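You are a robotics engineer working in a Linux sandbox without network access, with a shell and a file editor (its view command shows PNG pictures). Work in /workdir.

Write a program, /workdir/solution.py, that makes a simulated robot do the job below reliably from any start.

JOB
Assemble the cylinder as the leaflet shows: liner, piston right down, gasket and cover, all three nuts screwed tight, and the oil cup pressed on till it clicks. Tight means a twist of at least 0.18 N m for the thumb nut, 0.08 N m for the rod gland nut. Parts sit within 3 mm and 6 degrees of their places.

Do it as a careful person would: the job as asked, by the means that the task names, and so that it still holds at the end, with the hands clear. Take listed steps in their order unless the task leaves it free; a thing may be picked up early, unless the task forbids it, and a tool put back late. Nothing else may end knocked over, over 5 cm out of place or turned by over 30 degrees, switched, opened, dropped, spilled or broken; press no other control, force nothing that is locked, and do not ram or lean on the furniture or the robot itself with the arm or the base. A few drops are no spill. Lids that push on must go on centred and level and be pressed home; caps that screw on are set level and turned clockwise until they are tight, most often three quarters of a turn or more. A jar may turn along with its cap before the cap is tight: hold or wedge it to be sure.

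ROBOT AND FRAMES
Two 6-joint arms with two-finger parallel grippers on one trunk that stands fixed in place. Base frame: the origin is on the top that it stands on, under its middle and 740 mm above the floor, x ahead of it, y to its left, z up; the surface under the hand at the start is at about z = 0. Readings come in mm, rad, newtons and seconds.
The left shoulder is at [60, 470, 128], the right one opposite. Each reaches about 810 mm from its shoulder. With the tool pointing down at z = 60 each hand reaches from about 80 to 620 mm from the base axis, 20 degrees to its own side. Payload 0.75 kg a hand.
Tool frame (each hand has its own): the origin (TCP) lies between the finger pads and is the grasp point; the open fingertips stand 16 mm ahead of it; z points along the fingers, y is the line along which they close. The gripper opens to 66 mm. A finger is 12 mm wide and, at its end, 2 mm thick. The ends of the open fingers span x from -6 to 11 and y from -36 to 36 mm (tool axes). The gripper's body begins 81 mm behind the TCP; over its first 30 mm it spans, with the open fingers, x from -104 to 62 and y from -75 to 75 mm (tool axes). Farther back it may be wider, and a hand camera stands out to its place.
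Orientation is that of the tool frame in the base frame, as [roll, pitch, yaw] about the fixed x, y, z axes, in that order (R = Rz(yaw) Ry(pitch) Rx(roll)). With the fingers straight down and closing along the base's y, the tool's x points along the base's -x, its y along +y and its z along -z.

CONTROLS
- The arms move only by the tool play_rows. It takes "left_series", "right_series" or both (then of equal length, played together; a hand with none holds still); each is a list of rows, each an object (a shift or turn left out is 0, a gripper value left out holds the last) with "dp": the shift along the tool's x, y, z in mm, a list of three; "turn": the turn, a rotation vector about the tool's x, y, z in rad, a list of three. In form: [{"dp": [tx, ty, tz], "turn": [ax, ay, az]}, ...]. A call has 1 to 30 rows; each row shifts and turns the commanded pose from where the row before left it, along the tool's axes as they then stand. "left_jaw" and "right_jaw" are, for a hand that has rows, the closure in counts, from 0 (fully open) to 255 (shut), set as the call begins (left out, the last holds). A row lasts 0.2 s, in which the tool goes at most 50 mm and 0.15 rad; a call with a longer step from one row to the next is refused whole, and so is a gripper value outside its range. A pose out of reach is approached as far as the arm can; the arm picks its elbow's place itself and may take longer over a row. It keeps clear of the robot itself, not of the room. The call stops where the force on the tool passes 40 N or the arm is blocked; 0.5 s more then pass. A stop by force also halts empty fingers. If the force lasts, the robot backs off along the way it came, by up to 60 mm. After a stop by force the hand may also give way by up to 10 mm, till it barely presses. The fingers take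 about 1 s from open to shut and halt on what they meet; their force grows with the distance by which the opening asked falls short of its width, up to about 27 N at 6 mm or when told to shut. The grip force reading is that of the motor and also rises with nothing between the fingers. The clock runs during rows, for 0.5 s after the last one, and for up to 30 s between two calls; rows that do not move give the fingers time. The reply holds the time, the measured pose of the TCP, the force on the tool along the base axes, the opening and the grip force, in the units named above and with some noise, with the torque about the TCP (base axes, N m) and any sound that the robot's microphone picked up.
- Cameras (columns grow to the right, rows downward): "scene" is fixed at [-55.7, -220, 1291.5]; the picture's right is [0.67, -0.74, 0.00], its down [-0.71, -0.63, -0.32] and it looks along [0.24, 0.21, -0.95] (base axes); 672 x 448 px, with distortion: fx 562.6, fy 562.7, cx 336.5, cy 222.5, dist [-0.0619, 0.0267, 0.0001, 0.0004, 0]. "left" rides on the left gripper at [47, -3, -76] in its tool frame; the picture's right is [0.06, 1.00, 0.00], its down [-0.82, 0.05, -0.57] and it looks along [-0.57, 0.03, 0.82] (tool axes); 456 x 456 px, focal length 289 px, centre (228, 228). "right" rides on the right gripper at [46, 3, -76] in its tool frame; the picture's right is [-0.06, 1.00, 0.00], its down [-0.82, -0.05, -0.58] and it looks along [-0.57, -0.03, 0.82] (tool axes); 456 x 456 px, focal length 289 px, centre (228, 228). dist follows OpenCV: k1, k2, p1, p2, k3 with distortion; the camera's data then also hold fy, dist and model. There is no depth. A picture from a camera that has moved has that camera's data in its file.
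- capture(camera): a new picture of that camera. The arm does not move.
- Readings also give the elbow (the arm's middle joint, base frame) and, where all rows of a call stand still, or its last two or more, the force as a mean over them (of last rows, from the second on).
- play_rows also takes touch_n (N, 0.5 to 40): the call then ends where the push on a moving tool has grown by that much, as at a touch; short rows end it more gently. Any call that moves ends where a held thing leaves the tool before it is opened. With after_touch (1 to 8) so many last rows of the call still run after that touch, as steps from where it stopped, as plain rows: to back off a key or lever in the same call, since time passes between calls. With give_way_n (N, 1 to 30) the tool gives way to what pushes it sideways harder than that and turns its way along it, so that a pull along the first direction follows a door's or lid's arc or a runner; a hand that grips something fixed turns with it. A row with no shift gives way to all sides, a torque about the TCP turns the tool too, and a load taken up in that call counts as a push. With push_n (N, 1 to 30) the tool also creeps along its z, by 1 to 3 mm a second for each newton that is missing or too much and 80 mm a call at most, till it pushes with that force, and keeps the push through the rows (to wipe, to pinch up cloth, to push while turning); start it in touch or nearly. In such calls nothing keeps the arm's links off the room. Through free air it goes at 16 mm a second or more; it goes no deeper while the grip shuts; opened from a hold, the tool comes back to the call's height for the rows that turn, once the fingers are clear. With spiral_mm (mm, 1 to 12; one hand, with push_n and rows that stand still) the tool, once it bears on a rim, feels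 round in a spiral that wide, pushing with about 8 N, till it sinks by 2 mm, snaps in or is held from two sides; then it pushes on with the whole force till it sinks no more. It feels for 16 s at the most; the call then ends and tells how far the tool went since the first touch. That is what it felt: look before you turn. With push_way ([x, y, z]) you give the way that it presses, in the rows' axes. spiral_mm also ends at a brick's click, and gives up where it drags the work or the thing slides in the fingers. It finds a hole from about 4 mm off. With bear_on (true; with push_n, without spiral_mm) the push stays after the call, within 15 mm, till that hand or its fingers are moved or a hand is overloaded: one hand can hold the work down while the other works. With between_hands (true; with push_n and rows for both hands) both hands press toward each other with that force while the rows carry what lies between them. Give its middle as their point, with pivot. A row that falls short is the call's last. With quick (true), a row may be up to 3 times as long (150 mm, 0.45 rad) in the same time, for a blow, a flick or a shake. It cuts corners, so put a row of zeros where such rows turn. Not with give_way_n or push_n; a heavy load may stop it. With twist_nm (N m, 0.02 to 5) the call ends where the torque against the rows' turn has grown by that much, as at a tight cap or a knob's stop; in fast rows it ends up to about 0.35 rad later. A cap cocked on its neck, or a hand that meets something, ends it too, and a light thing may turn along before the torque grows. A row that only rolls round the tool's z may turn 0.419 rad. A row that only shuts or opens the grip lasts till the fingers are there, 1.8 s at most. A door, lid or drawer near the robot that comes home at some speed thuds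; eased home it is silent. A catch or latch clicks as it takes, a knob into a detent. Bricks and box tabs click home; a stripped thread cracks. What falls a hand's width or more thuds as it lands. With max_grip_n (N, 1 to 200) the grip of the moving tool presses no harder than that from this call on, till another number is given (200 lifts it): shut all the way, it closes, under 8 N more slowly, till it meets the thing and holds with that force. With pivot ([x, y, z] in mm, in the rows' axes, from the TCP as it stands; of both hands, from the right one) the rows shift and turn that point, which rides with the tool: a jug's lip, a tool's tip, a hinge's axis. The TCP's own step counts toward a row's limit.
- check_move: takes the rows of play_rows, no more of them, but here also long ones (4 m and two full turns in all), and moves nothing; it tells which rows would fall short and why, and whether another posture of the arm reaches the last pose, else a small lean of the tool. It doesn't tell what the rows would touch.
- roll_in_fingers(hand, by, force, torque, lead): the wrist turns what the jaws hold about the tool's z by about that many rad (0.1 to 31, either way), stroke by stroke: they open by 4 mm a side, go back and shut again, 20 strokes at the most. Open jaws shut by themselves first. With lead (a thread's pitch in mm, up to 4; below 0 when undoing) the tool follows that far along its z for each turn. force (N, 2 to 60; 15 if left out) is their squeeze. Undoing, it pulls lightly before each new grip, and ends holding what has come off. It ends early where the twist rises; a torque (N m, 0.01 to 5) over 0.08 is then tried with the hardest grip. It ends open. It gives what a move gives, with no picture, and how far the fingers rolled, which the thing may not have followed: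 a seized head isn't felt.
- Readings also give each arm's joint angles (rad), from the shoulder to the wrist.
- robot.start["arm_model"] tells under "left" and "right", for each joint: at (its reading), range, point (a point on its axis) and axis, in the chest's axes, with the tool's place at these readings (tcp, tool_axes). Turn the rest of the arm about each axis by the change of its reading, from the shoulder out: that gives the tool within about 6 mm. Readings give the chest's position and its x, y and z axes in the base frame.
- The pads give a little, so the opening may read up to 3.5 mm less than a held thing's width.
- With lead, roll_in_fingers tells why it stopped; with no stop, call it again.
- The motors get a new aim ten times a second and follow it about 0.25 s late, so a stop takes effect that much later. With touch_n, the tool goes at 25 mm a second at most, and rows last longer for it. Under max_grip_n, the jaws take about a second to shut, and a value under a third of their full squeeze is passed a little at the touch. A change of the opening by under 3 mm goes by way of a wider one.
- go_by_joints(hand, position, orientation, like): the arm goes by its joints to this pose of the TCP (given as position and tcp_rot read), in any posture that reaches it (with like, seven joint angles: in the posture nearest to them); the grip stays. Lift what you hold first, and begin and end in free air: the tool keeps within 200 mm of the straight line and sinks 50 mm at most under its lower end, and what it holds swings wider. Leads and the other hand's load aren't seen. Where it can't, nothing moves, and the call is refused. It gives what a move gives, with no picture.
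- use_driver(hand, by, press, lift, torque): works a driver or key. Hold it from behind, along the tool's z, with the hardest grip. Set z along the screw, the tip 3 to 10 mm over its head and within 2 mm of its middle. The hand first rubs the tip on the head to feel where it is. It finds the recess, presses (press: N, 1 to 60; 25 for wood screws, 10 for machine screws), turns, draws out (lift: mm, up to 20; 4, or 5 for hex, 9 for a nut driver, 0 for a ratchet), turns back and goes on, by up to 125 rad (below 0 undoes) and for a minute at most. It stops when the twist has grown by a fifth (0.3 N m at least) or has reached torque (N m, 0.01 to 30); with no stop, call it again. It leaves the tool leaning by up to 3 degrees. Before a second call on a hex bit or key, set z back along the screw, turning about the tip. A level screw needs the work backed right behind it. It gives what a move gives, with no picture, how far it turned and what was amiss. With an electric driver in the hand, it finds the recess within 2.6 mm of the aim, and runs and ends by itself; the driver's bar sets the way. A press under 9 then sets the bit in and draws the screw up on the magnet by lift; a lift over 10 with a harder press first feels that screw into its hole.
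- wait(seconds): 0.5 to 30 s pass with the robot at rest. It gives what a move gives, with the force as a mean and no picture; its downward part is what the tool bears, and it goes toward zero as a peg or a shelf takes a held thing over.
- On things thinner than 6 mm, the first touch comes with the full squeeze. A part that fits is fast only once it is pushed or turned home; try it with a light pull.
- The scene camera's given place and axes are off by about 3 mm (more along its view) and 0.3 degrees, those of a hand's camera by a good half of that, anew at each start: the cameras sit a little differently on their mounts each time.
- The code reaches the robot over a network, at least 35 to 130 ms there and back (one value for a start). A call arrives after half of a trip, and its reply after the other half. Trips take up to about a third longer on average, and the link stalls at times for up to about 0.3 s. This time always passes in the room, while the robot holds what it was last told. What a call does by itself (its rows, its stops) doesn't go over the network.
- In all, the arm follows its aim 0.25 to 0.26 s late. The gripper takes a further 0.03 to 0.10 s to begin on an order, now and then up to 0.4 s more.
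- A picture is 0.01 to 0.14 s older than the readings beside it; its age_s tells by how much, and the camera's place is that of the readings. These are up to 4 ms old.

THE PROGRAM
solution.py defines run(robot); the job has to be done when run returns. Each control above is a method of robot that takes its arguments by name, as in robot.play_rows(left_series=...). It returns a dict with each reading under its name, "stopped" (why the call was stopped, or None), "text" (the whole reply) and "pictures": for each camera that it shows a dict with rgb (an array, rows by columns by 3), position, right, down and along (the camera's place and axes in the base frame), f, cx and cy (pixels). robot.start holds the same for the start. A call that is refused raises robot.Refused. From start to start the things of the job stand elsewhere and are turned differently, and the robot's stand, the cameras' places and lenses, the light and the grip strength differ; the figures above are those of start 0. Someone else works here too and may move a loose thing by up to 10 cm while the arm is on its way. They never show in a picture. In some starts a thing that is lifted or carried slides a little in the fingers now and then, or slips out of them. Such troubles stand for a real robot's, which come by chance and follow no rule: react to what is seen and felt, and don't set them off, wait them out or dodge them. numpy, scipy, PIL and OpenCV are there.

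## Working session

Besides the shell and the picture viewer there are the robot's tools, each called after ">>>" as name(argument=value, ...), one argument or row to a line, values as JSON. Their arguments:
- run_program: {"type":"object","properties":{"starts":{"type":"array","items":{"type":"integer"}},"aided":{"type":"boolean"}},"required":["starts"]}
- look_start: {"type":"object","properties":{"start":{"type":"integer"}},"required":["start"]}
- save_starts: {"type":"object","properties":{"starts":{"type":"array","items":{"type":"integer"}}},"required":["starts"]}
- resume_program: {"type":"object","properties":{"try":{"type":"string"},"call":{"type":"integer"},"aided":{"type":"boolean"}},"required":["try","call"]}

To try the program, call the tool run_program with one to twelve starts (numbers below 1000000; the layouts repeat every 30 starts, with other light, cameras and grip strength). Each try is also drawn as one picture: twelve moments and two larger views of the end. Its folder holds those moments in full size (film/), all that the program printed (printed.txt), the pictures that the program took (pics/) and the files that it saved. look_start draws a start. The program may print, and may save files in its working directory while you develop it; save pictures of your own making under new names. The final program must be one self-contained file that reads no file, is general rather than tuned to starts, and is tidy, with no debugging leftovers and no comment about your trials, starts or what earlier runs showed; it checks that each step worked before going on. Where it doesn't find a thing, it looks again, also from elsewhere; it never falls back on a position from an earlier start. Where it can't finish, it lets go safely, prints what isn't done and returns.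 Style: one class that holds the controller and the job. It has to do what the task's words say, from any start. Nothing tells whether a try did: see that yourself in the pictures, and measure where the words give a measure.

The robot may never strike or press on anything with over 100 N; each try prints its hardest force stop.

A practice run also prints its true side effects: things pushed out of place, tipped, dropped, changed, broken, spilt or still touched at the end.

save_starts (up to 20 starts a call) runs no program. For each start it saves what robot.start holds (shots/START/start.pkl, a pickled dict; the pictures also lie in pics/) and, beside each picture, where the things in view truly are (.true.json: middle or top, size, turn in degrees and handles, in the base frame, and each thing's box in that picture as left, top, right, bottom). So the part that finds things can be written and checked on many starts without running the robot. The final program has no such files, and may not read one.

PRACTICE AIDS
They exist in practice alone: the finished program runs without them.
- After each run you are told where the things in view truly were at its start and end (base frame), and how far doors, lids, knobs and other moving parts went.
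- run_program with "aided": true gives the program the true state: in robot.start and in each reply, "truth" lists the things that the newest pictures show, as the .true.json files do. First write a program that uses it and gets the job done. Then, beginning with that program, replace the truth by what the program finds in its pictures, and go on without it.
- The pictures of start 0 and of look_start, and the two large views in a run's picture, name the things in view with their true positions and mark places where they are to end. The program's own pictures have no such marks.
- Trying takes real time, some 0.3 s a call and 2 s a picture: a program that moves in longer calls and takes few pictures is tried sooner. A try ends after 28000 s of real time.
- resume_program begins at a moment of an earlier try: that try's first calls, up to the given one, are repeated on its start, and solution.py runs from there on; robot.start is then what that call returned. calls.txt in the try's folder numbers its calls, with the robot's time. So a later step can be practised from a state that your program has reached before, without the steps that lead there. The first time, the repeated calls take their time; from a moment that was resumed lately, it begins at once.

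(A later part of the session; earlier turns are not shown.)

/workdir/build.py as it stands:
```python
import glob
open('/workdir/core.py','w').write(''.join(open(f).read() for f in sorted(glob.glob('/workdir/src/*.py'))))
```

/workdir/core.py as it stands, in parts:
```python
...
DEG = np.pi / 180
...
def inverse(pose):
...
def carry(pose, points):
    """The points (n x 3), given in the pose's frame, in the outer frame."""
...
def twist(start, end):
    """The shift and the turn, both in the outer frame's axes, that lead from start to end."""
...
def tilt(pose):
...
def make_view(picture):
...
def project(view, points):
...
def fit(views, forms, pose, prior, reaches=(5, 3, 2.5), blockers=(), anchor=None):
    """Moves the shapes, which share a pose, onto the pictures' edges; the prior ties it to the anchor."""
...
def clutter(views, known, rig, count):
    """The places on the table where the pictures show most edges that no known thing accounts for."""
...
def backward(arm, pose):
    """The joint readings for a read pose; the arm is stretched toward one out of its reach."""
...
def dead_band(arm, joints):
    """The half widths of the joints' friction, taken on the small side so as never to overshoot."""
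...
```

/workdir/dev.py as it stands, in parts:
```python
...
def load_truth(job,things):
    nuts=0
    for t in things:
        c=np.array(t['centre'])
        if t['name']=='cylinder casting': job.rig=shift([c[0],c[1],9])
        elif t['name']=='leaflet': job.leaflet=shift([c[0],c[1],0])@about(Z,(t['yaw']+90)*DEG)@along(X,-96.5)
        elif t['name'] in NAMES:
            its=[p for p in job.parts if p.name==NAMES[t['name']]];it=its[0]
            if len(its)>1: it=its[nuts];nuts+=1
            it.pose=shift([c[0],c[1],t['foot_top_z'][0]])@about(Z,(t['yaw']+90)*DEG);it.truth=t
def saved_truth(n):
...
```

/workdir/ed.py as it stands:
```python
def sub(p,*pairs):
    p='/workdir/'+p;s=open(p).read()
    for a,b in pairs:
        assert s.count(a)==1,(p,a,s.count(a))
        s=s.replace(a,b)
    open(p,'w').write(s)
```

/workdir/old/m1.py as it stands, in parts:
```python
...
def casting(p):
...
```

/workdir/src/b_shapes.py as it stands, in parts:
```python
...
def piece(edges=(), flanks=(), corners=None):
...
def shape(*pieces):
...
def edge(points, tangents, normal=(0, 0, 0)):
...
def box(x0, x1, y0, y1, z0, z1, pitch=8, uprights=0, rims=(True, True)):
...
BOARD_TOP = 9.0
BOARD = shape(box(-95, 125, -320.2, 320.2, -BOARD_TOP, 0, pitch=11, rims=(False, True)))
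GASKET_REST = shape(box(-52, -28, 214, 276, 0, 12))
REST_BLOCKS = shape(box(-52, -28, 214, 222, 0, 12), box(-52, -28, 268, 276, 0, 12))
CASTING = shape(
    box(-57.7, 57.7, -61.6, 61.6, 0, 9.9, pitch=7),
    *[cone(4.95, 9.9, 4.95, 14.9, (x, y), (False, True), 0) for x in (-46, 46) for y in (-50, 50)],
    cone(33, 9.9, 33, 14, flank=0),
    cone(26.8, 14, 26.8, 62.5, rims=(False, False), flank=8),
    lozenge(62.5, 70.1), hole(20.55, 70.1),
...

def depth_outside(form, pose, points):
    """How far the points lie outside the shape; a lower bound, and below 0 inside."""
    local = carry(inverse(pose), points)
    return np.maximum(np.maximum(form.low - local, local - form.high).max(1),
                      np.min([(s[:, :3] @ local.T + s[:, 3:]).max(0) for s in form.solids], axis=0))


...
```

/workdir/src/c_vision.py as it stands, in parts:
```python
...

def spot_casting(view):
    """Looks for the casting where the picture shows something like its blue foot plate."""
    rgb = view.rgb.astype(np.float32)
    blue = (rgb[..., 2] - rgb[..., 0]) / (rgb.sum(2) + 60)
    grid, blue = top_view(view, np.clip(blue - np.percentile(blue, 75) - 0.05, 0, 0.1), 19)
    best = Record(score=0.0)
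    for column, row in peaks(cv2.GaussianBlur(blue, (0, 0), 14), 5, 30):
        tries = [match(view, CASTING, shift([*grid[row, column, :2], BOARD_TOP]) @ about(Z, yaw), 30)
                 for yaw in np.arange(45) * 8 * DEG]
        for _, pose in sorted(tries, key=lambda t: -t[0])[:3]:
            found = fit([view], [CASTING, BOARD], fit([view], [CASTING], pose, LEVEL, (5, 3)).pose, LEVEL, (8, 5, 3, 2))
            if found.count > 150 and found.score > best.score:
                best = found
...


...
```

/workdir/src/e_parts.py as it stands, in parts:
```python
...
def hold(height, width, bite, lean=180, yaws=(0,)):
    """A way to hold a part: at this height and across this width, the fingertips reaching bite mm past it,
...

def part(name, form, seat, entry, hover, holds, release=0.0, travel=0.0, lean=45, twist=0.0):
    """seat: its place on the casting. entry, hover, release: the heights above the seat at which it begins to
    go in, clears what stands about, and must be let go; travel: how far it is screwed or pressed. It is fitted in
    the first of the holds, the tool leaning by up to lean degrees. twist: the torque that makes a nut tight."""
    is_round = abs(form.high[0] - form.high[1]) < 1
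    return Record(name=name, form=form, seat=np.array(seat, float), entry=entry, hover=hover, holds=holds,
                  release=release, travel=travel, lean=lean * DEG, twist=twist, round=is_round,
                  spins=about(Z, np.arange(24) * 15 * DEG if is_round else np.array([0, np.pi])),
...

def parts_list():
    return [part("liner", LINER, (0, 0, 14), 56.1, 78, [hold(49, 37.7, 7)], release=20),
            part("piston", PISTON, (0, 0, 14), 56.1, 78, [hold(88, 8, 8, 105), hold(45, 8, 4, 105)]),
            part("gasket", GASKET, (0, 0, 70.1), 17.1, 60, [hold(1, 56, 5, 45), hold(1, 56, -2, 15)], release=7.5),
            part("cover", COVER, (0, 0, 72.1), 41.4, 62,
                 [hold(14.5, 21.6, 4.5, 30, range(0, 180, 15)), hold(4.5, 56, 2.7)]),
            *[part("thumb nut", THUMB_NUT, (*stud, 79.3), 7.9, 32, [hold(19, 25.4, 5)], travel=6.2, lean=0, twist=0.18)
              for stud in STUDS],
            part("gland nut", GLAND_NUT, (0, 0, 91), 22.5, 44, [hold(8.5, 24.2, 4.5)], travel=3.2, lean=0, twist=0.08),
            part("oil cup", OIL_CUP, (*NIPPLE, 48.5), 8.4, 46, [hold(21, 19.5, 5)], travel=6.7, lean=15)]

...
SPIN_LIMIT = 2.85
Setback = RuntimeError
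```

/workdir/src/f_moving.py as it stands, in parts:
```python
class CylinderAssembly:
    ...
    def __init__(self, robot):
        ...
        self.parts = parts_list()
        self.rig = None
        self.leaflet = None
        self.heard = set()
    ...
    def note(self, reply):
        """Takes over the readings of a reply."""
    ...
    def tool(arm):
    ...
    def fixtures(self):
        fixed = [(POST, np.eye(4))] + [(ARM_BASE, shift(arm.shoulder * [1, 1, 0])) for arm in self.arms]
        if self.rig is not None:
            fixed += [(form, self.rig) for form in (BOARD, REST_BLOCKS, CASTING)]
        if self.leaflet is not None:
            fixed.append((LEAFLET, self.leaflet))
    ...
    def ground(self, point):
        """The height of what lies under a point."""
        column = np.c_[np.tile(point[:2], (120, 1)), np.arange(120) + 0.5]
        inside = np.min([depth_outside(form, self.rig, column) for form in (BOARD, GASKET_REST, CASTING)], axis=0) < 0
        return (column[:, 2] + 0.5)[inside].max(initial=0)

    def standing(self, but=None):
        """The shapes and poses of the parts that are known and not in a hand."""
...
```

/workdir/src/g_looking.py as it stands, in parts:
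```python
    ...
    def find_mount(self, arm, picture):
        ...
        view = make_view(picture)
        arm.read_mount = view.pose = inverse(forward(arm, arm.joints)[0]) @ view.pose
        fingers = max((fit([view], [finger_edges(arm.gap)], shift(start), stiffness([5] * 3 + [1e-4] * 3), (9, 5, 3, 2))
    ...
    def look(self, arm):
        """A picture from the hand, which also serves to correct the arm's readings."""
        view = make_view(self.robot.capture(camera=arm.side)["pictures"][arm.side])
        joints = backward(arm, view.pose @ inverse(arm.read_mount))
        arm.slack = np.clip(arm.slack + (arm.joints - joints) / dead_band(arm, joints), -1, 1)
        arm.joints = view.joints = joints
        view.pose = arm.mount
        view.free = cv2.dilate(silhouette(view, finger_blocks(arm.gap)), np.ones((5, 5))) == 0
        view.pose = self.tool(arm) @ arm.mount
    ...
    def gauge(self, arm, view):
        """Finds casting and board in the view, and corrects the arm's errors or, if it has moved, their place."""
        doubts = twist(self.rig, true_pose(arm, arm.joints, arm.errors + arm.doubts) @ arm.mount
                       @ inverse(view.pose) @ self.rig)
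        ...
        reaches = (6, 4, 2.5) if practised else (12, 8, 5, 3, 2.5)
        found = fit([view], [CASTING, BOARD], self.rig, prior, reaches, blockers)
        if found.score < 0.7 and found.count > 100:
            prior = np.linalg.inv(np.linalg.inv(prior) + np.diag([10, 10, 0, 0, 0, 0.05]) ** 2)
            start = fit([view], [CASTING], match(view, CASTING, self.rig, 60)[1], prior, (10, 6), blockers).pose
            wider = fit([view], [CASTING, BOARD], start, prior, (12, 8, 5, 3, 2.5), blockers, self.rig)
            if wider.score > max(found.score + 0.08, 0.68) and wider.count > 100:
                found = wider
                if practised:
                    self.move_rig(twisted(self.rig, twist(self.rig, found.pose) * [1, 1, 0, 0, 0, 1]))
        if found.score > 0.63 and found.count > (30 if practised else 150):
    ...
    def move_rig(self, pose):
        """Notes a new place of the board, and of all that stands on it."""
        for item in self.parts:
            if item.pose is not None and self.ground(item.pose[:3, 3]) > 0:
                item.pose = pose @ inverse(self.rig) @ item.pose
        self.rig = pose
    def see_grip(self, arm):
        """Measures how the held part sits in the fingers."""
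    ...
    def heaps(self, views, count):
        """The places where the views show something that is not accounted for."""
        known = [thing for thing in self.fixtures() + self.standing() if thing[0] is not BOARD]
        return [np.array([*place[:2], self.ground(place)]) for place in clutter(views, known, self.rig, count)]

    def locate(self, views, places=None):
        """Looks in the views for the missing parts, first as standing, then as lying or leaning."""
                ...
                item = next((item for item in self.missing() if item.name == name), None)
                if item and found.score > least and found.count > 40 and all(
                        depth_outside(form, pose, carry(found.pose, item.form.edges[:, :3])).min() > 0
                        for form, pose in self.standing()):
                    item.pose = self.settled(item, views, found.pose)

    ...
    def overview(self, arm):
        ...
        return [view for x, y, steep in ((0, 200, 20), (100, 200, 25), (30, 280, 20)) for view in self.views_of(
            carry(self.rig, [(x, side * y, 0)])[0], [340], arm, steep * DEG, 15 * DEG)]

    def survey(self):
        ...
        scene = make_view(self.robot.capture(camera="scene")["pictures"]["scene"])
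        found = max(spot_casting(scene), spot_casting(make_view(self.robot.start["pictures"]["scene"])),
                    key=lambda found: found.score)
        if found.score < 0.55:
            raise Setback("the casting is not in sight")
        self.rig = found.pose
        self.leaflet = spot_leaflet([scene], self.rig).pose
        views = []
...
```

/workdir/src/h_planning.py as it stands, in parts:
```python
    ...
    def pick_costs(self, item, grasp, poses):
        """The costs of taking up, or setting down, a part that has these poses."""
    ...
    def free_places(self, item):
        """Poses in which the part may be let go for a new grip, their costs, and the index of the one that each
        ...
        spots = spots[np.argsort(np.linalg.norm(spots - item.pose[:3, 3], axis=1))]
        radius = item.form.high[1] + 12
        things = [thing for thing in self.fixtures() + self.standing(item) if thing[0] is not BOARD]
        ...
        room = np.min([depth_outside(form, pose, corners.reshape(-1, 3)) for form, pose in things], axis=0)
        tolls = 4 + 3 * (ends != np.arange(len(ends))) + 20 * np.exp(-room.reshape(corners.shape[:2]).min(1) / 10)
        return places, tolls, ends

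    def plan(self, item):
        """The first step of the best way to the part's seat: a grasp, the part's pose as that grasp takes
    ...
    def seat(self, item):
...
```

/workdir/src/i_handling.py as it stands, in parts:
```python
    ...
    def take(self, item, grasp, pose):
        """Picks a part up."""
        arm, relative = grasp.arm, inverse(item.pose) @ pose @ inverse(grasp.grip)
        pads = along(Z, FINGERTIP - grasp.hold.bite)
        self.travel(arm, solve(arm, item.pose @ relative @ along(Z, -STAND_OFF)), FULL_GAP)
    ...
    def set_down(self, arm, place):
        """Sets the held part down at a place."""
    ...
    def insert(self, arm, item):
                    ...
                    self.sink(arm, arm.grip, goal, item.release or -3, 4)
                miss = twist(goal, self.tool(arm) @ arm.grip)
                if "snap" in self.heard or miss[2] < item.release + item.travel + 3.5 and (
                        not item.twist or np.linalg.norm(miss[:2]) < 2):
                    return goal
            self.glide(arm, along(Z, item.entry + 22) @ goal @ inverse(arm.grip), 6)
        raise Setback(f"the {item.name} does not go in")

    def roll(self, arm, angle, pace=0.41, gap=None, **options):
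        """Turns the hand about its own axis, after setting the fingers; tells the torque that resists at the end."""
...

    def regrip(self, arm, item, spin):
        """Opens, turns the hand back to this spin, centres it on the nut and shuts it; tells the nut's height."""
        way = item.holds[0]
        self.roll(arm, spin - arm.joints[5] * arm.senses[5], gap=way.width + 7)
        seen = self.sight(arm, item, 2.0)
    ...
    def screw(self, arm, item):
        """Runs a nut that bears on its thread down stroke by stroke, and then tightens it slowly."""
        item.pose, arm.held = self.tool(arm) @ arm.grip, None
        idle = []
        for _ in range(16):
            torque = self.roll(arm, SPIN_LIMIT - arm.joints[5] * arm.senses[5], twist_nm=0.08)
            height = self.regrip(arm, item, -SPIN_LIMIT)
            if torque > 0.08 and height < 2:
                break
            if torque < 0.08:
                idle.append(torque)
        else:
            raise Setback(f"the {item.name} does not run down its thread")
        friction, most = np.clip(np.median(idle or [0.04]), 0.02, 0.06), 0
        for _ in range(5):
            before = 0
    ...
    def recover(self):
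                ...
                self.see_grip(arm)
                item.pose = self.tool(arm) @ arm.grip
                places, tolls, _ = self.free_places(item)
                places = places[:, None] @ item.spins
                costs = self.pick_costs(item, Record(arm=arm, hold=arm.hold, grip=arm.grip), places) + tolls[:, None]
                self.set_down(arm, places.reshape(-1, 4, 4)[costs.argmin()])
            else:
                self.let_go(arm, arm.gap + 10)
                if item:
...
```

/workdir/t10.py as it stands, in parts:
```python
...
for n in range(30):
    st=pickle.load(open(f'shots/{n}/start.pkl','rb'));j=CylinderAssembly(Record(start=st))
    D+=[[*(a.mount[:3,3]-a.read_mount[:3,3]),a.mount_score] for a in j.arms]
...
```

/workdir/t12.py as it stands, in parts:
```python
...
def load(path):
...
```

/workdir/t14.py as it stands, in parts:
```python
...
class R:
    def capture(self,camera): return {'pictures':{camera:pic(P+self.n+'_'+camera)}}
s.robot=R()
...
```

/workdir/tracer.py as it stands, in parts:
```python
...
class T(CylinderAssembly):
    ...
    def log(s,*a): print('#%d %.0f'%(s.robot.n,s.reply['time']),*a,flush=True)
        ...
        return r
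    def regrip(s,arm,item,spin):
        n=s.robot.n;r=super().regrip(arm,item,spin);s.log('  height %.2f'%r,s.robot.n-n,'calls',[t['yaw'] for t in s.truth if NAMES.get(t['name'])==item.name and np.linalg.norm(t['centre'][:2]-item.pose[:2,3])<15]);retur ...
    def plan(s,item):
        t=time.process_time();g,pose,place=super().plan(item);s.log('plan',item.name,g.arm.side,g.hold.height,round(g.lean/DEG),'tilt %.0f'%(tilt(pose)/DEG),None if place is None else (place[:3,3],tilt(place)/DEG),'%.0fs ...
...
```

View /workdir/runs/026_start7/film.png

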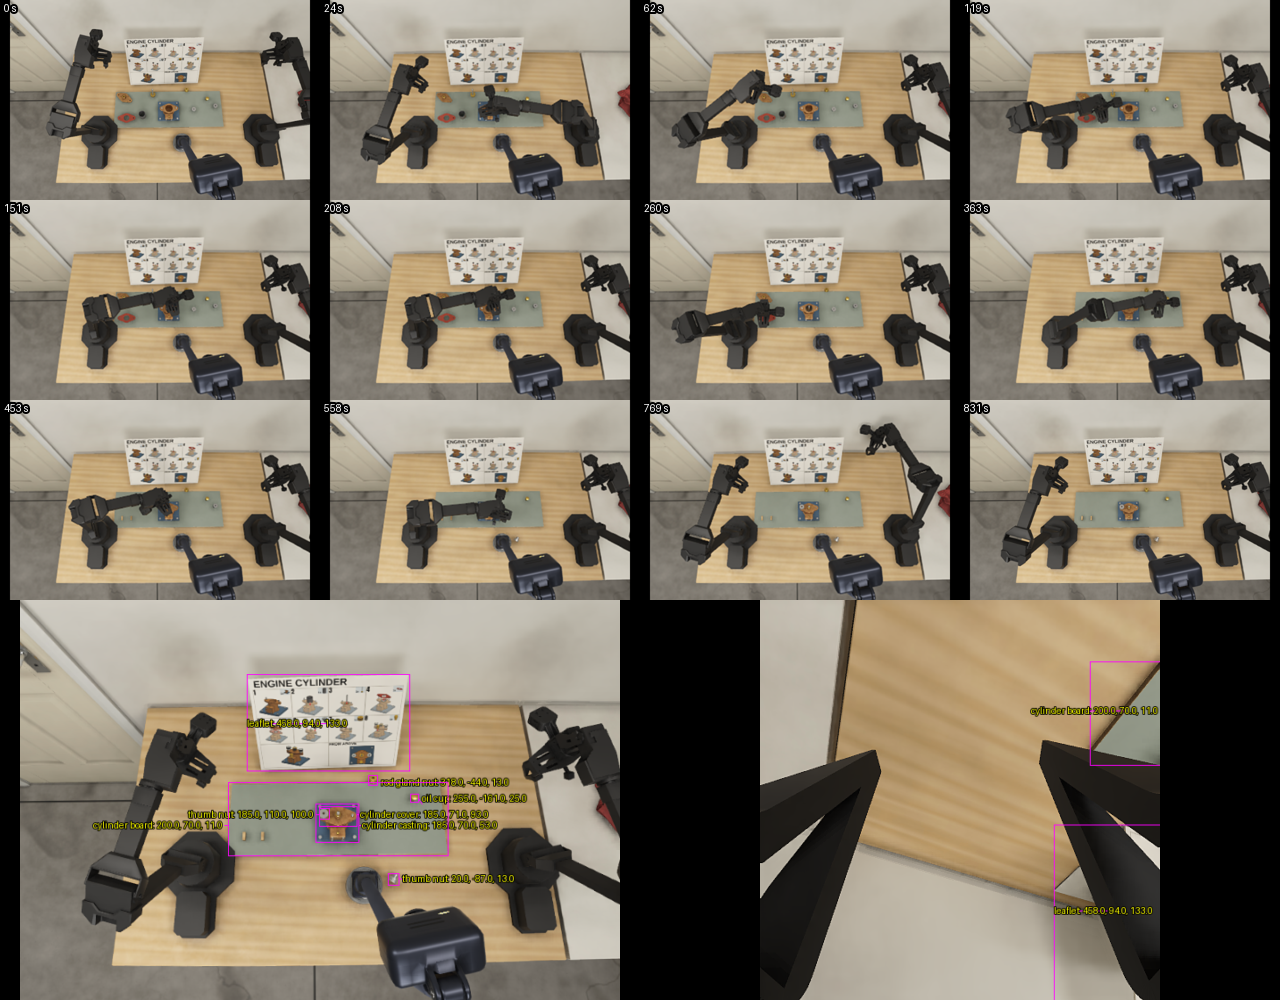

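```bash
cd /workdir && cat > t15.py <<'E'
from t13 import *
ims=[]
for n in (7,2,0,13,19,26):
    st=pickle.load(open(f'shots/{n}/start.pkl','rb'));v=make_view(st['pictures']['scene']);im=cv2.resize(v.rgb[...,::-1],None,fx=1,fy=1).copy()
    c=[t for t in saved_truth(n) if t['name']=='cylinder casting'][0]['centre']
    for x in range(-500,601,100):
        u=project(v,np.c_[np.full(50,c[0]+x),np.linspace(-800,800,50)+c[1],np.zeros(50)]).astype(np.int32);cv2.polylines(im,[u],False,(0,0,255) if x==400 else (255,0,0),1)
    for y in range(-800,801,200):
        u=project(v,np.c_[np.linspace(-500,600,50)+c[0],np.full(50,c[1]+y),np.zeros(50)]).astype(np.int32);cv2.polylines(im,[u],False,(0,255,0),1)
    cv2.putText(im,f'{n} {c}',(5,15),0,.5,(0,0,0),2);ims.append(im)
cv2.imwrite('v/m.png',np.vstack([np.hstack(ims[:2]),np.hstack(ims[2:4]),np.hstack(ims[4:])]))
E
python3 t15.py
```

```text
Traceback (most recent call last):
  File "/workdir/t15.py", line 5, in <module>
    c=[t for t in saved_truth(n) if t['name']=='cylinder casting'][0]['centre']
      ~~~~~~~~~~~~~~~~~~~~~~~~~~~~~~~~~~~~~~~~~~~~~~~~~~~~~~~~~~~~^^^
IndexError: list index out of range
```

View /workdir/v/m.png

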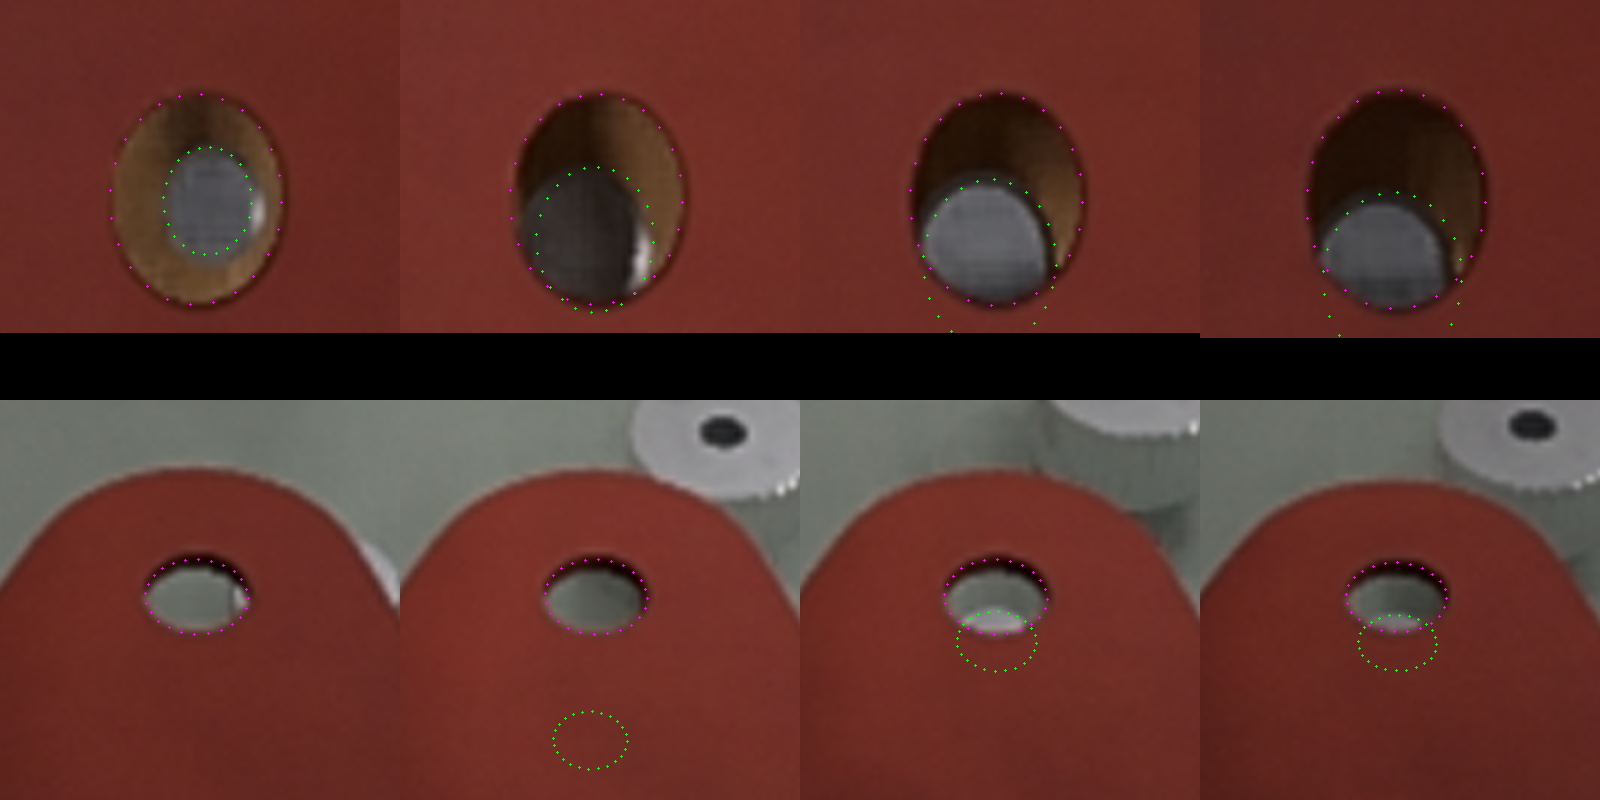

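```bash
cd /workdir && sed -i "s/    c=\[t for.*/    g=[t for t in saved_truth(n) if 'gasket' in t['name']][0]['centre'];c=[g[0]+40,g[1]-245]/" t15.py && python3 t15.py
```

```text
(no output)
```

View /workdir/v/m.png

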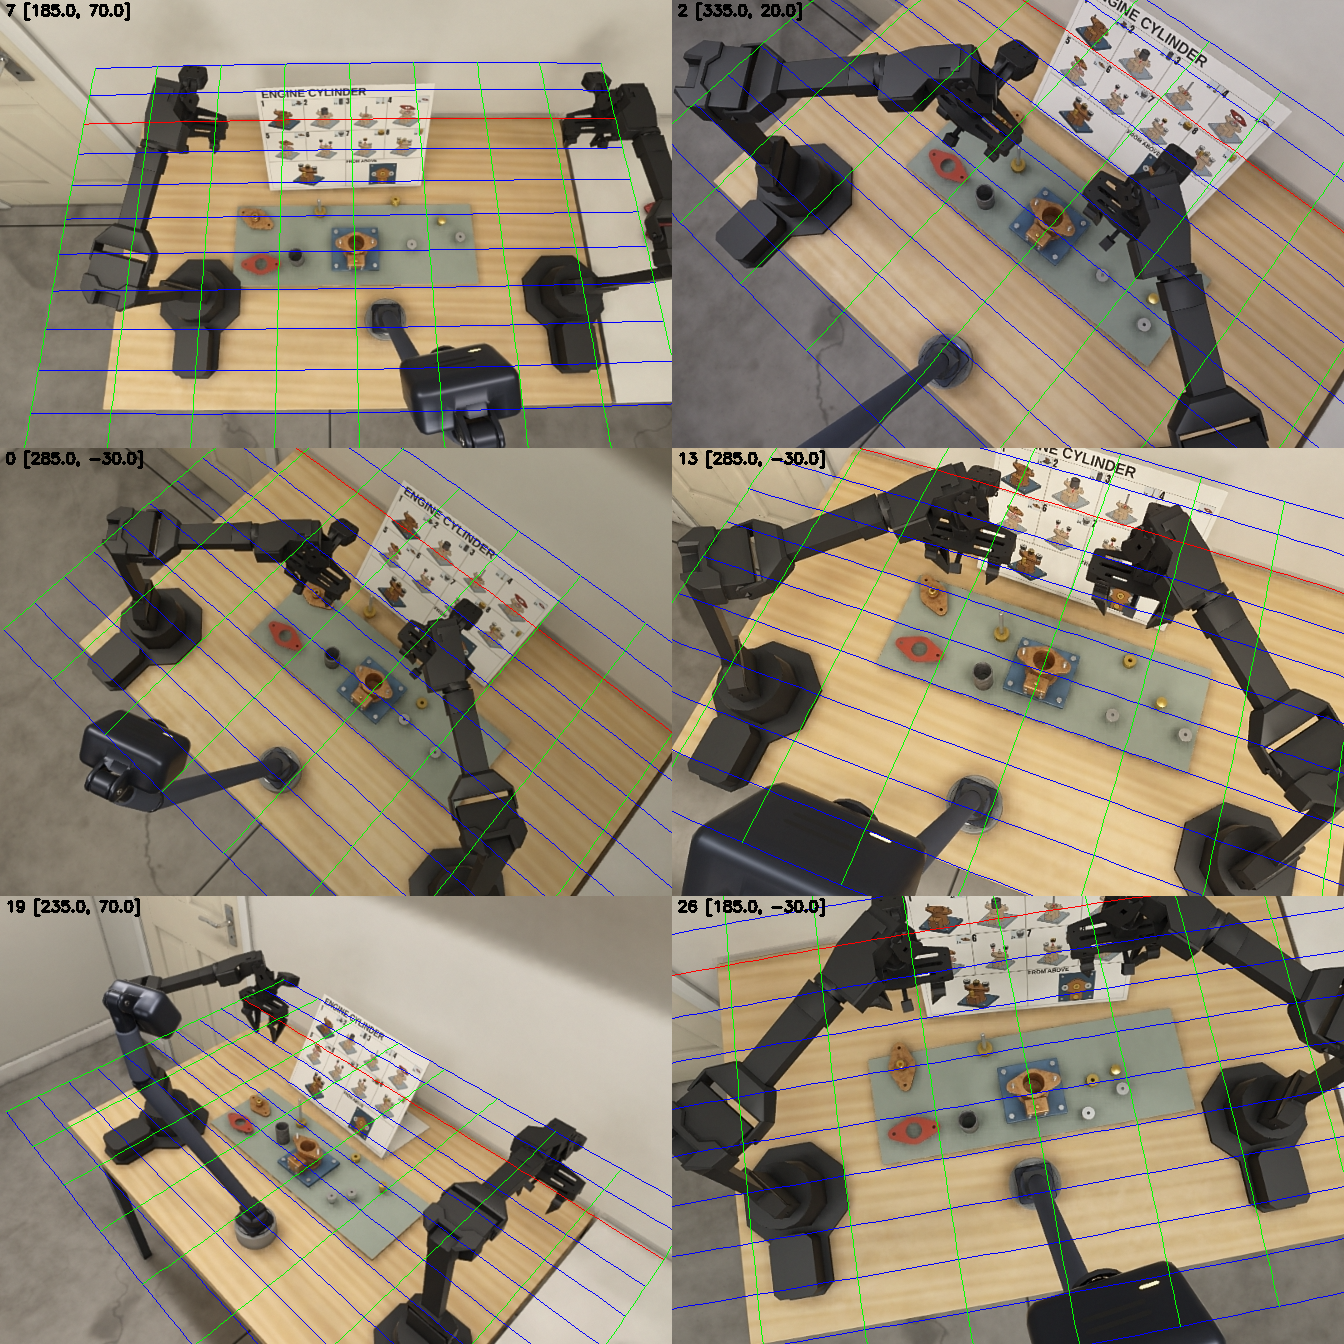

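```bash
cd /workdir && cp -r src src_ctx5 && python3 - <<'E'
from ed import sub
sub('src/b_shapes.py',
('''BOARD = shape(box(-95, 125, -320.2, 320.2, -BOARD_TOP, 0, pitch=11, rims=(False, True)))
''','''# The board's frame is that of the casting as it stands at first.
BOARD = shape(box(-95, 125, -320.2, 320.2, -BOARD_TOP, 0, pitch=11, rims=(False, True)))
WALL = shape(box(400, 900, -900, 900, -100, 900, rims=(False, False)))
'''),
('''def depth_outside(''','''def displaced(form, pose):
    """A shape of one level block, moved to this pose."""
    points, tangents = carry(pose, form.edges[:, :3]), form.edges[:, 3:6] @ pose[:3, :3].T
    return shape(piece([edge(points, tangents)], corners=carry(pose, form.blocks[0])))


def depth_outside('''))
sub('src/f_moving.py',
('''        self.rig = None
''','''        self.casting = None
        self.board = None
'''),
('''        if self.rig is not None:
            fixed += [(form, self.rig) for form in (BOARD, REST_BLOCKS, CASTING)]
''','''        if self.board is not None:
            fixed += [(CASTING, self.casting)] + [(form, self.board) for form in (BOARD, REST_BLOCKS, WALL)]
'''),
('''        inside = np.min([depth_outside(form, self.rig, column) for form in (BOARD, GASKET_REST, CASTING)], axis=0) < 0
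''','''        inside = np.min([depth_outside(form, pose, column) for form, pose in (
            (BOARD, self.board), (GASKET_REST, self.board), (CASTING, self.casting))], axis=0) < 0
'''))
sub('src/g_looking.py',
('''        arm.read_mount = view.pose = inverse(''','''        view.pose = inverse('''),
('''        view = make_view(self.robot.capture(camera=arm.side)["pictures"][arm.side])
        joints = backward(arm, view.pose @ inverse(arm.read_mount))
        arm.slack = np.clip(arm.slack + (arm.joints - joints) / dead_band(arm, joints), -1, 1)
        arm.joints = view.joints = joints
        view.pose = arm.mount
''','''        before = arm.joints
        self.note(self.robot.wait(seconds=0.5))
        arm.slack = np.clip(arm.slack + (before - arm.joints) / dead_band(arm, before), -1, 1)
        view = make_view(self.robot.capture(camera=arm.side)["pictures"][arm.side])
        view.joints, view.pose = arm.joints, arm.mount
'''),
('''        """Finds casting and board in the view, and corrects the arm's errors or, if it has moved, their place."""
''','''        """Finds the casting in the view, from afar with its board, and corrects the arm's errors or, if the
        casting has been pushed, its place."""
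        over = np.linalg.norm(twist(self.rig, self.tool(arm))[:2]) < 70 and len(arm.sightings) > 2
        forms = [CASTING] if over else [CASTING, displaced(BOARD, inverse(self.rig) @ self.board)]
'''),
('''        found = fit([view], [CASTING, BOARD], self.rig, prior, reaches, blockers)
        if found.score < 0.7 and found.count > 100:
''','''        found = fit([view], forms, self.rig, prior, reaches, blockers)
        if found.score < 0.7 and found.count > 70:
'''),
('''            wider = fit([view], [CASTING, BOARD], start, prior, (12, 8, 5, 3, 2.5), blockers, self.rig)
            if wider.score > max(found.score + 0.08, 0.68) and wider.count > 100:
''','''            wider = fit([view], forms[:1] if practised else forms, start, prior, (12, 8, 5, 3, 2.5), blockers, self.rig)
            if wider.score > max(found.score + 0.08, 0.68) and wider.count > 70:
'''),
('''        """Notes a new place of the board, and of all that stands on it."""
        for item in self.parts:
            if item.pose is not None and self.ground(item.pose[:3, 3]) > 0:
''','''        """Notes a new place of the casting, and of the parts on it."""
        for item in self.parts:
            if item.pose is not None and abs(carry(inverse(self.rig), item.pose[None, :3, 3])[0, :2]).max() < 58:
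'''),
('for place in clutter(views, known, self.rig, count)]','for place in clutter(views, known, self.board, count)]'),
('''                if item and found.score > least and found.count > 40 and all(
                        depth_outside(form, pose, carry(found.pose, item.form.edges[:, :3])).min() > 0
                        for form, pose in self.standing()):
''','''                if item and found.score > least and found.count > 40 and self.has_room(item, found.pose):
'''),
('''    def locate(self''','''    def has_room(self, item, pose):
        """Whether the part can have this pose, or would be sunk in the table or in another thing."""
        points = carry(pose, item.form.edges[:, :3])
        return (points[:, 2].min() > -6 and all(depth_outside(*thing, points).min() > -6 for thing in self.fixtures())
                and all(depth_outside(*thing, points).min() > -2 for thing in self.standing()))

    def locate(self'''),
('carry(self.rig, [(x, side * y, 0)])','carry(self.board, [(x, side * y, 0)])'),
('        self.rig = found.pose\n','        self.rig = self.board = found.pose\n'),
('known = [thing for thing in self.fixtures() + self.standing() if thing[0] is not BOARD]','known = [thing for thing in self.fixtures() + self.standing() if thing[0] is not BOARD and thing[0] is not WALL]'),
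)
sub('src/i_handling.py',
('''        arm, relative = grasp.arm, inverse(item.pose) @ pose @ inverse(grasp.grip)
''','''        arm, relative, item.pose = grasp.arm, inverse(grasp.grip), pose
'''))
import re,glob
for f in glob.glob('src/*.py')+['tracer.py','dev.py']:
    s=open(f).read()
    s=s.replace('self.rig','self.casting').replace('s.rig0','s.RIG0').replace('move_rig','move_casting')
    if not f.startswith('src'): s=s.replace('s.rig','s.casting').replace('job.rig','job.casting').replace('s.RIG0','s.rig0')
    open(f,'w').write(s)
E
grep -n "rig" src/*.py tracer.py | grep -v right | cut -c1-170; grep -n "Setback = \|^STAND" src/*.py
```

```text
src/c_vision.py:191:def spot_leaflet(views, rig):
src/c_vision.py:193:    blockers = [(CASTING, rig)]
src/c_vision.py:194:    tries = [match(views[0], LEAFLET, rig @ shift([ahead, aside, -BOARD_TOP]) @ about(Z, yaw * DEG), 22)
src/c_vision.py:200:def clutter(views, known, rig, count):
src/c_vision.py:205:        rim = silhouette(view, [carry(rig, BOARD.blocks[0])]) > silhouette(
src/c_vision.py:206:            view, [carry(rig, BOARD.blocks[0] * [0.985, 0.995, 0])])
src/d_kinematics.py:88:    """Fits the arm's errors to its sightings of the rig, most closely to those in the latest posture."""
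src/d_kinematics.py:91:    rig = np.array([s.rig for s in arm.sightings])
src/d_kinematics.py:99:        misses = twist(rig, true_pose(arm, joints, (arm.errors + probes)[:, None]) @ arm.mount @ seen)
src/g_looking.py:48:                joints=arm.joints, seen=inverse(view.pose) @ found.pose, rig=self.casting,
tracer.py:29:        if not hasattr(s,'rig0'):
tracer.py:30:            t=[t for t in things(s.robot.start) if 'gasket' in t['name']];s.rig0=s.casting[:3,3]-(np.array([t[0]['centre'][0]+40,t[0]['centre'][1]-245,9]) if
tracer.py:31:        return s.rig0
src/e_parts.py:58:STAND_OFF = 55.0
src/e_parts.py:61:Setback = RuntimeError
```

```bash
cd /workdir && python3 - <<'E'
from ed import sub
sub('src/c_vision.py',
('''def spot_casting(view):
    """Looks for the casting where the picture shows something like its blue foot plate."""''','''def spot_casting(view, forms):
    """Looks for the casting, and what else shares its frame, where the picture shows something like its blue foot."""'''),
('    best = Record(score=0.0)\n','    best = Record(score=0.0, count=0)\n'),
('found = fit([view], [CASTING, BOARD], fit(','found = fit([view], forms, fit('),
('def spot_leaflet(views, rig):','def spot_leaflet(views, casting):'),('[(CASTING, rig)]','[(CASTING, casting)]'),('LEAFLET, rig @ shift','LEAFLET, casting @ shift'),
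('def clutter(views, known, rig, count):','def clutter(views, known, board, count):'),('[carry(rig, BOARD.blocks[0])]','[carry(board, BOARD.blocks[0])]'),('[carry(rig, BOARD.blocks[0] *','[carry(board, BOARD.blocks[0] *'))
sub('src/d_kinematics.py',('sightings of the rig','sightings of the casting'),('    rig = np.array([s.rig for','    casting = np.array([s.casting for'),('twist(rig, true_pose','twist(casting, true_pose'))
sub('src/g_looking.py',('rig=self.casting','casting=self.casting'),
('''        found = max(spot_casting(scene), spot_casting(make_view(self.robot.start["pictures"]["scene"])),
                    key=lambda found: found.score)
''','''        found = max((spot_casting(view, [CASTING, BOARD]) for view in (
            scene, make_view(self.robot.start["pictures"]["scene"]))), key=lambda found: found.score)
'''),
('''            if wider.score > max(''','''            if practised and max(found.score, wider.score) < 0.5 and found.count > 150:
                wider = spot_casting(view, [CASTING])
            if wider.score > max('''))
sub('src/e_parts.py',
('''def part(name, form, seat, entry, hover, holds, release=0.0, travel=0.0, lean=45, twist=0.0):
    """seat: its place on the casting. entry, hover, release: the heights above the seat at which it begins to
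    go in, clears what stands about, and must be let go; travel: how far it is screwed or pressed. It is fitted in
    the first of the holds, the tool leaning by up to lean degrees. twist: the torque that makes a nut tight."""''',
'''def part(name, form, seat, hover, entry, caught, holds, release=0.0, lean=45, twist=0.0):
    """seat: its place on the casting. hover, entry, caught, release: the heights above the seat at which it clears
    what stands about, begins to go in, is surely in, and must be let go. It is fitted in the first of the holds,
    the tool leaning by up to lean degrees. twist: the torque that makes a nut tight."""'''),
('''entry=entry, hover=hover, holds=holds,
                  release=release, travel=travel, lean''','''hover=hover, entry=entry, caught=caught,
                  holds=holds, release=release, lean'''),
('(0, 0, 14), 56.1, 78, [hold(49','(0, 0, 14), 78, 56.1, 25, [hold(49'),
('(0, 0, 14), 56.1, 78, [hold(88','(0, 0, 14), 78, 56.1, 8, [hold(88'),
('17.1, 60, [hold','60, 17.1, 12, [hold'),
('41.4, 62,','62, 41.4, 4,'),
('7.9, 32, [hold(19, 25.4, 5)], travel=6.2, lean','32, 7.9, 6.9, [hold(19, 25.4, 5)], lean'),
('22.5, 44, [hold(8.5, 24.2, 4.5)], travel=3.2, lean','44, 22.5, 6, [hold(8.5, 24.2, 4.5)], lean'),
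('8.4, 46, [hold(21, 19.5, 5)], travel=6.7, lean','46, 8.4, 10, [hold(21, 19.5, 5)], lean'))
sub('src/h_planning.py',
('carry(self.casting, [(x, y, 0) for x in (-150, -55, 15, 85)','carry(self.board, [(x, y, 0) for x in (-150, -50, 15, 80)'),
('radius = item.form.high[1] + 12','radius = item.form.high[0] + 12'),
('''        tolls = 4 + 3 * (ends != np.arange(len(ends))) + 20 * np.exp(-room.reshape(corners.shape[:2]).min(1) / 10)
        return places, tolls, ends''','''        room = room.reshape(corners.shape[:2]).min(1)
        return places, np.where(room > 4, 4 + 3 * (ends != np.arange(len(ends))) + 20 * np.exp(-room / 10), np.inf), ends'''))
sub('src/i_handling.py',
('''                miss = twist(goal, self.tool(arm) @ arm.grip)
                if "snap" in self.heard or miss[2] < item.release + item.travel + 3.5 and (
                        not item.twist or np.linalg.norm(miss[:2]) < 2):
                    return goal
''','''                if "snap" in self.heard or self.has_caught(arm, item):
                    return goal
'''),
('''    def roll(self''','''    def has_caught(self, arm, item):
        """Whether the held part has gone in. A nut is given a first turn, which is undone if it does not take."""
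        miss = twist(self.seat(item), self.tool(arm) @ arm.grip)
        if not item.twist:
            return miss[2] < item.caught
        if miss[2] > item.caught + 2 or np.linalg.norm(miss[:2]) > 2:
            return False
        start = arm.joints[5] * arm.senses[5]
        self.roll(arm, SPIN_LIMIT - start, twist_nm=0.08)
        self.see_grip(arm)
        if twist(self.seat(item), self.tool(arm) @ arm.grip)[2] < item.caught:
            return True
        self.roll(arm, start - arm.joints[5] * arm.senses[5])
        return False

    def roll(self'''),
('''        idle = []
        for _ in range(16):
            torque = self.roll(arm, SPIN_LIMIT - arm.joints[5] * arm.senses[5], twist_nm=0.08)
            height = self.regrip(arm, item, -SPIN_LIMIT)
            if torque > 0.08 and height < 2:
                break
            if torque < 0.08:
                idle.append(torque)
        else:
            raise Setback(f"the {item.name} does not run down its thread")
        friction, most = np.clip(np.median(idle or [0.04]), 0.02, 0.06), 0
''','''        torques = [0.04]
        while self.regrip(arm, item) > 2 or torques[-1] < 0.08:
            if len(torques) > 16:
                raise Setback(f"the {item.name} does not run down its thread")
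            torques.append(self.roll(arm, SPIN_LIMIT - arm.joints[5] * arm.senses[5], twist_nm=0.08))
        friction, most = np.clip(np.median([torque for torque in torques if torque < 0.08]), 0.02, 0.06), 0
'''),
('            self.regrip(arm, item, -SPIN_LIMIT)\n','            self.regrip(arm, item)\n'),
('''    def regrip(self, arm, item, spin):
        """Opens, turns the hand back to this spin, centres''','''    def regrip(self, arm, item):
        """Opens, turns the hand back, centres'''),
('self.roll(arm, spin - arm.joints[5]','self.roll(arm, -SPIN_LIMIT - arm.joints[5]'),
('"""Runs a nut that bears on its thread down','"""Runs a nut that has caught its thread down'),
('''                item.pose = self.tool(arm) @ arm.grip
                places, tolls, _ = self.free_places(item)
                places = places[:, None] @ item.spins
                costs = self.pick_costs(item, Record(arm=arm, hold=arm.hold, grip=arm.grip), places) + tolls[:, None]
                self.set_down(arm, places.reshape(-1, 4, 4)[costs.argmin()])
''','''                places, tolls, _ = self.free_places(item)
                places = np.vstack([item.pose[None], places])[:, None] @ item.spins
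                costs = self.pick_costs(item, Record(arm=arm, hold=arm.hold, grip=arm.grip), places)
                costs += np.r_[20 * (tilt(item.pose) > 3 * DEG), tolls][:, None]
                self.set_down(arm, places.reshape(-1, 4, 4)[costs.argmin()])
'''))
sub('tracer.py',('def regrip(s,arm,item,spin):','def regrip(s,arm,item):'),('super().regrip(arm,item,spin)','super().regrip(arm,item)'),
("    def plan(s,item):","    def has_caught(s,arm,item):\n        r=super().has_caught(arm,item);s.log('  caught',r,twist(s.seat(item),s.tool(arm)@arm.grip)[:3]);return r\n    def plan(s,item):"))
E
sed -i 's/job.casting=shift(\[c\[0\],c\[1\],9\])/job.casting=job.board=shift([c[0],c[1],9])/' dev.py; python3 build.py; cat t8.py; cat off.py
```

```text
from off import *
import os
def poses_for(n):
    st=pickle.load(open(f'shots/{n}/start.pkl','rb'))
    job=CylinderAssembly(Record(start=st));load_truth(job,saved_truth(n));job.rig=rigtruth(n)
    if os.path.exists(f'data/poses{n}.pkl'):
        for it,p in zip(job.parts,pickle.load(open(f'data/poses{n}.pkl','rb'))):
            if p is not None: it.pose=p
    return job
if __name__=='__main__':
  for n in map(int,sys.argv[1:]):
    job=poses_for(n);t=time.time();s=''
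    for it in job.parts:
        if it.pose is None: s+=' ?';it.pose=job.seat(it);continue
        s+=' %s%s:'%(it.name[:3],'(T%.0f)'%(tilt(it.pose)/DEG) if tilt(it.pose)>.01 else '')
        for k in range(4):
            try: g,pose,place=job.plan(it)
            except Setback: s+='--';break
            s+='%s%d[%.1f]'%(g.arm.side[0],round(g.lean/DEG),job.pick_costs(it,g,pose[None])[0])
            if place is None: s+='f%.1f'%job.fit_costs(it,g).min();break
            s+='>%s>'%('%.0f@%d,%d'%(tilt(place)/DEG,*(inverse(job.rig)@place)[:2,3]));it.pose=place
            if tilt(place)>1.8: P,E=job.free_places(it);k=np.linalg.norm(P[:,:3,2:]-place[:3,2:],axis=(1,2)).argmin();it.pose=P[E[k]]
        it.pose=job.seat(it)
    print(n,job.rig[:2,3].round(),s,'%.0fs'%(time.time()-t),flush=True)
from dev import *
LAYOUTS=[0,1,2,3,4,5,6,7,8,9,10,12,16,19,21,22,23,24,27,28]
def load(n):
    d=pickle.load(open(f'/workdir/data/{n}.pkl','rb'));st=pickle.load(open(f'/workdir/shots/{n}/start.pkl','rb'))
    j=CylinderAssembly(Record(start=st));load_truth(j,saved_truth(n));j.rig=d['rig'];j.arms=d['arms'];views=[]
    for v in d['views']:
        arm=j.arms[v['side']=='right'];pose=true_pose(arm,v['joints'])@arm.mount
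        w=make_view(dict(rgb=v['rgb'],position=pose[:3,3],right=pose[:3,0],down=pose[:3,1],along=pose[:3,2],f=v['focal'],cx=v['centre'][0]+.5,cy=v['centre'][1]+.5))
        w.free=np.unpackbits(v['free'])[:456*456].reshape(456,456).astype(bool);w.tag=v['tag'];w.side=v['side'];w.joints=v['joints'];views.append(w)
    return j,views,d['scene']
def rigtruth(n):
    g=[t for t in saved_truth(n) if 'gasket' in t['name']][0]['centre'];return shift([g[0]+40,g[1]-245,9])
```

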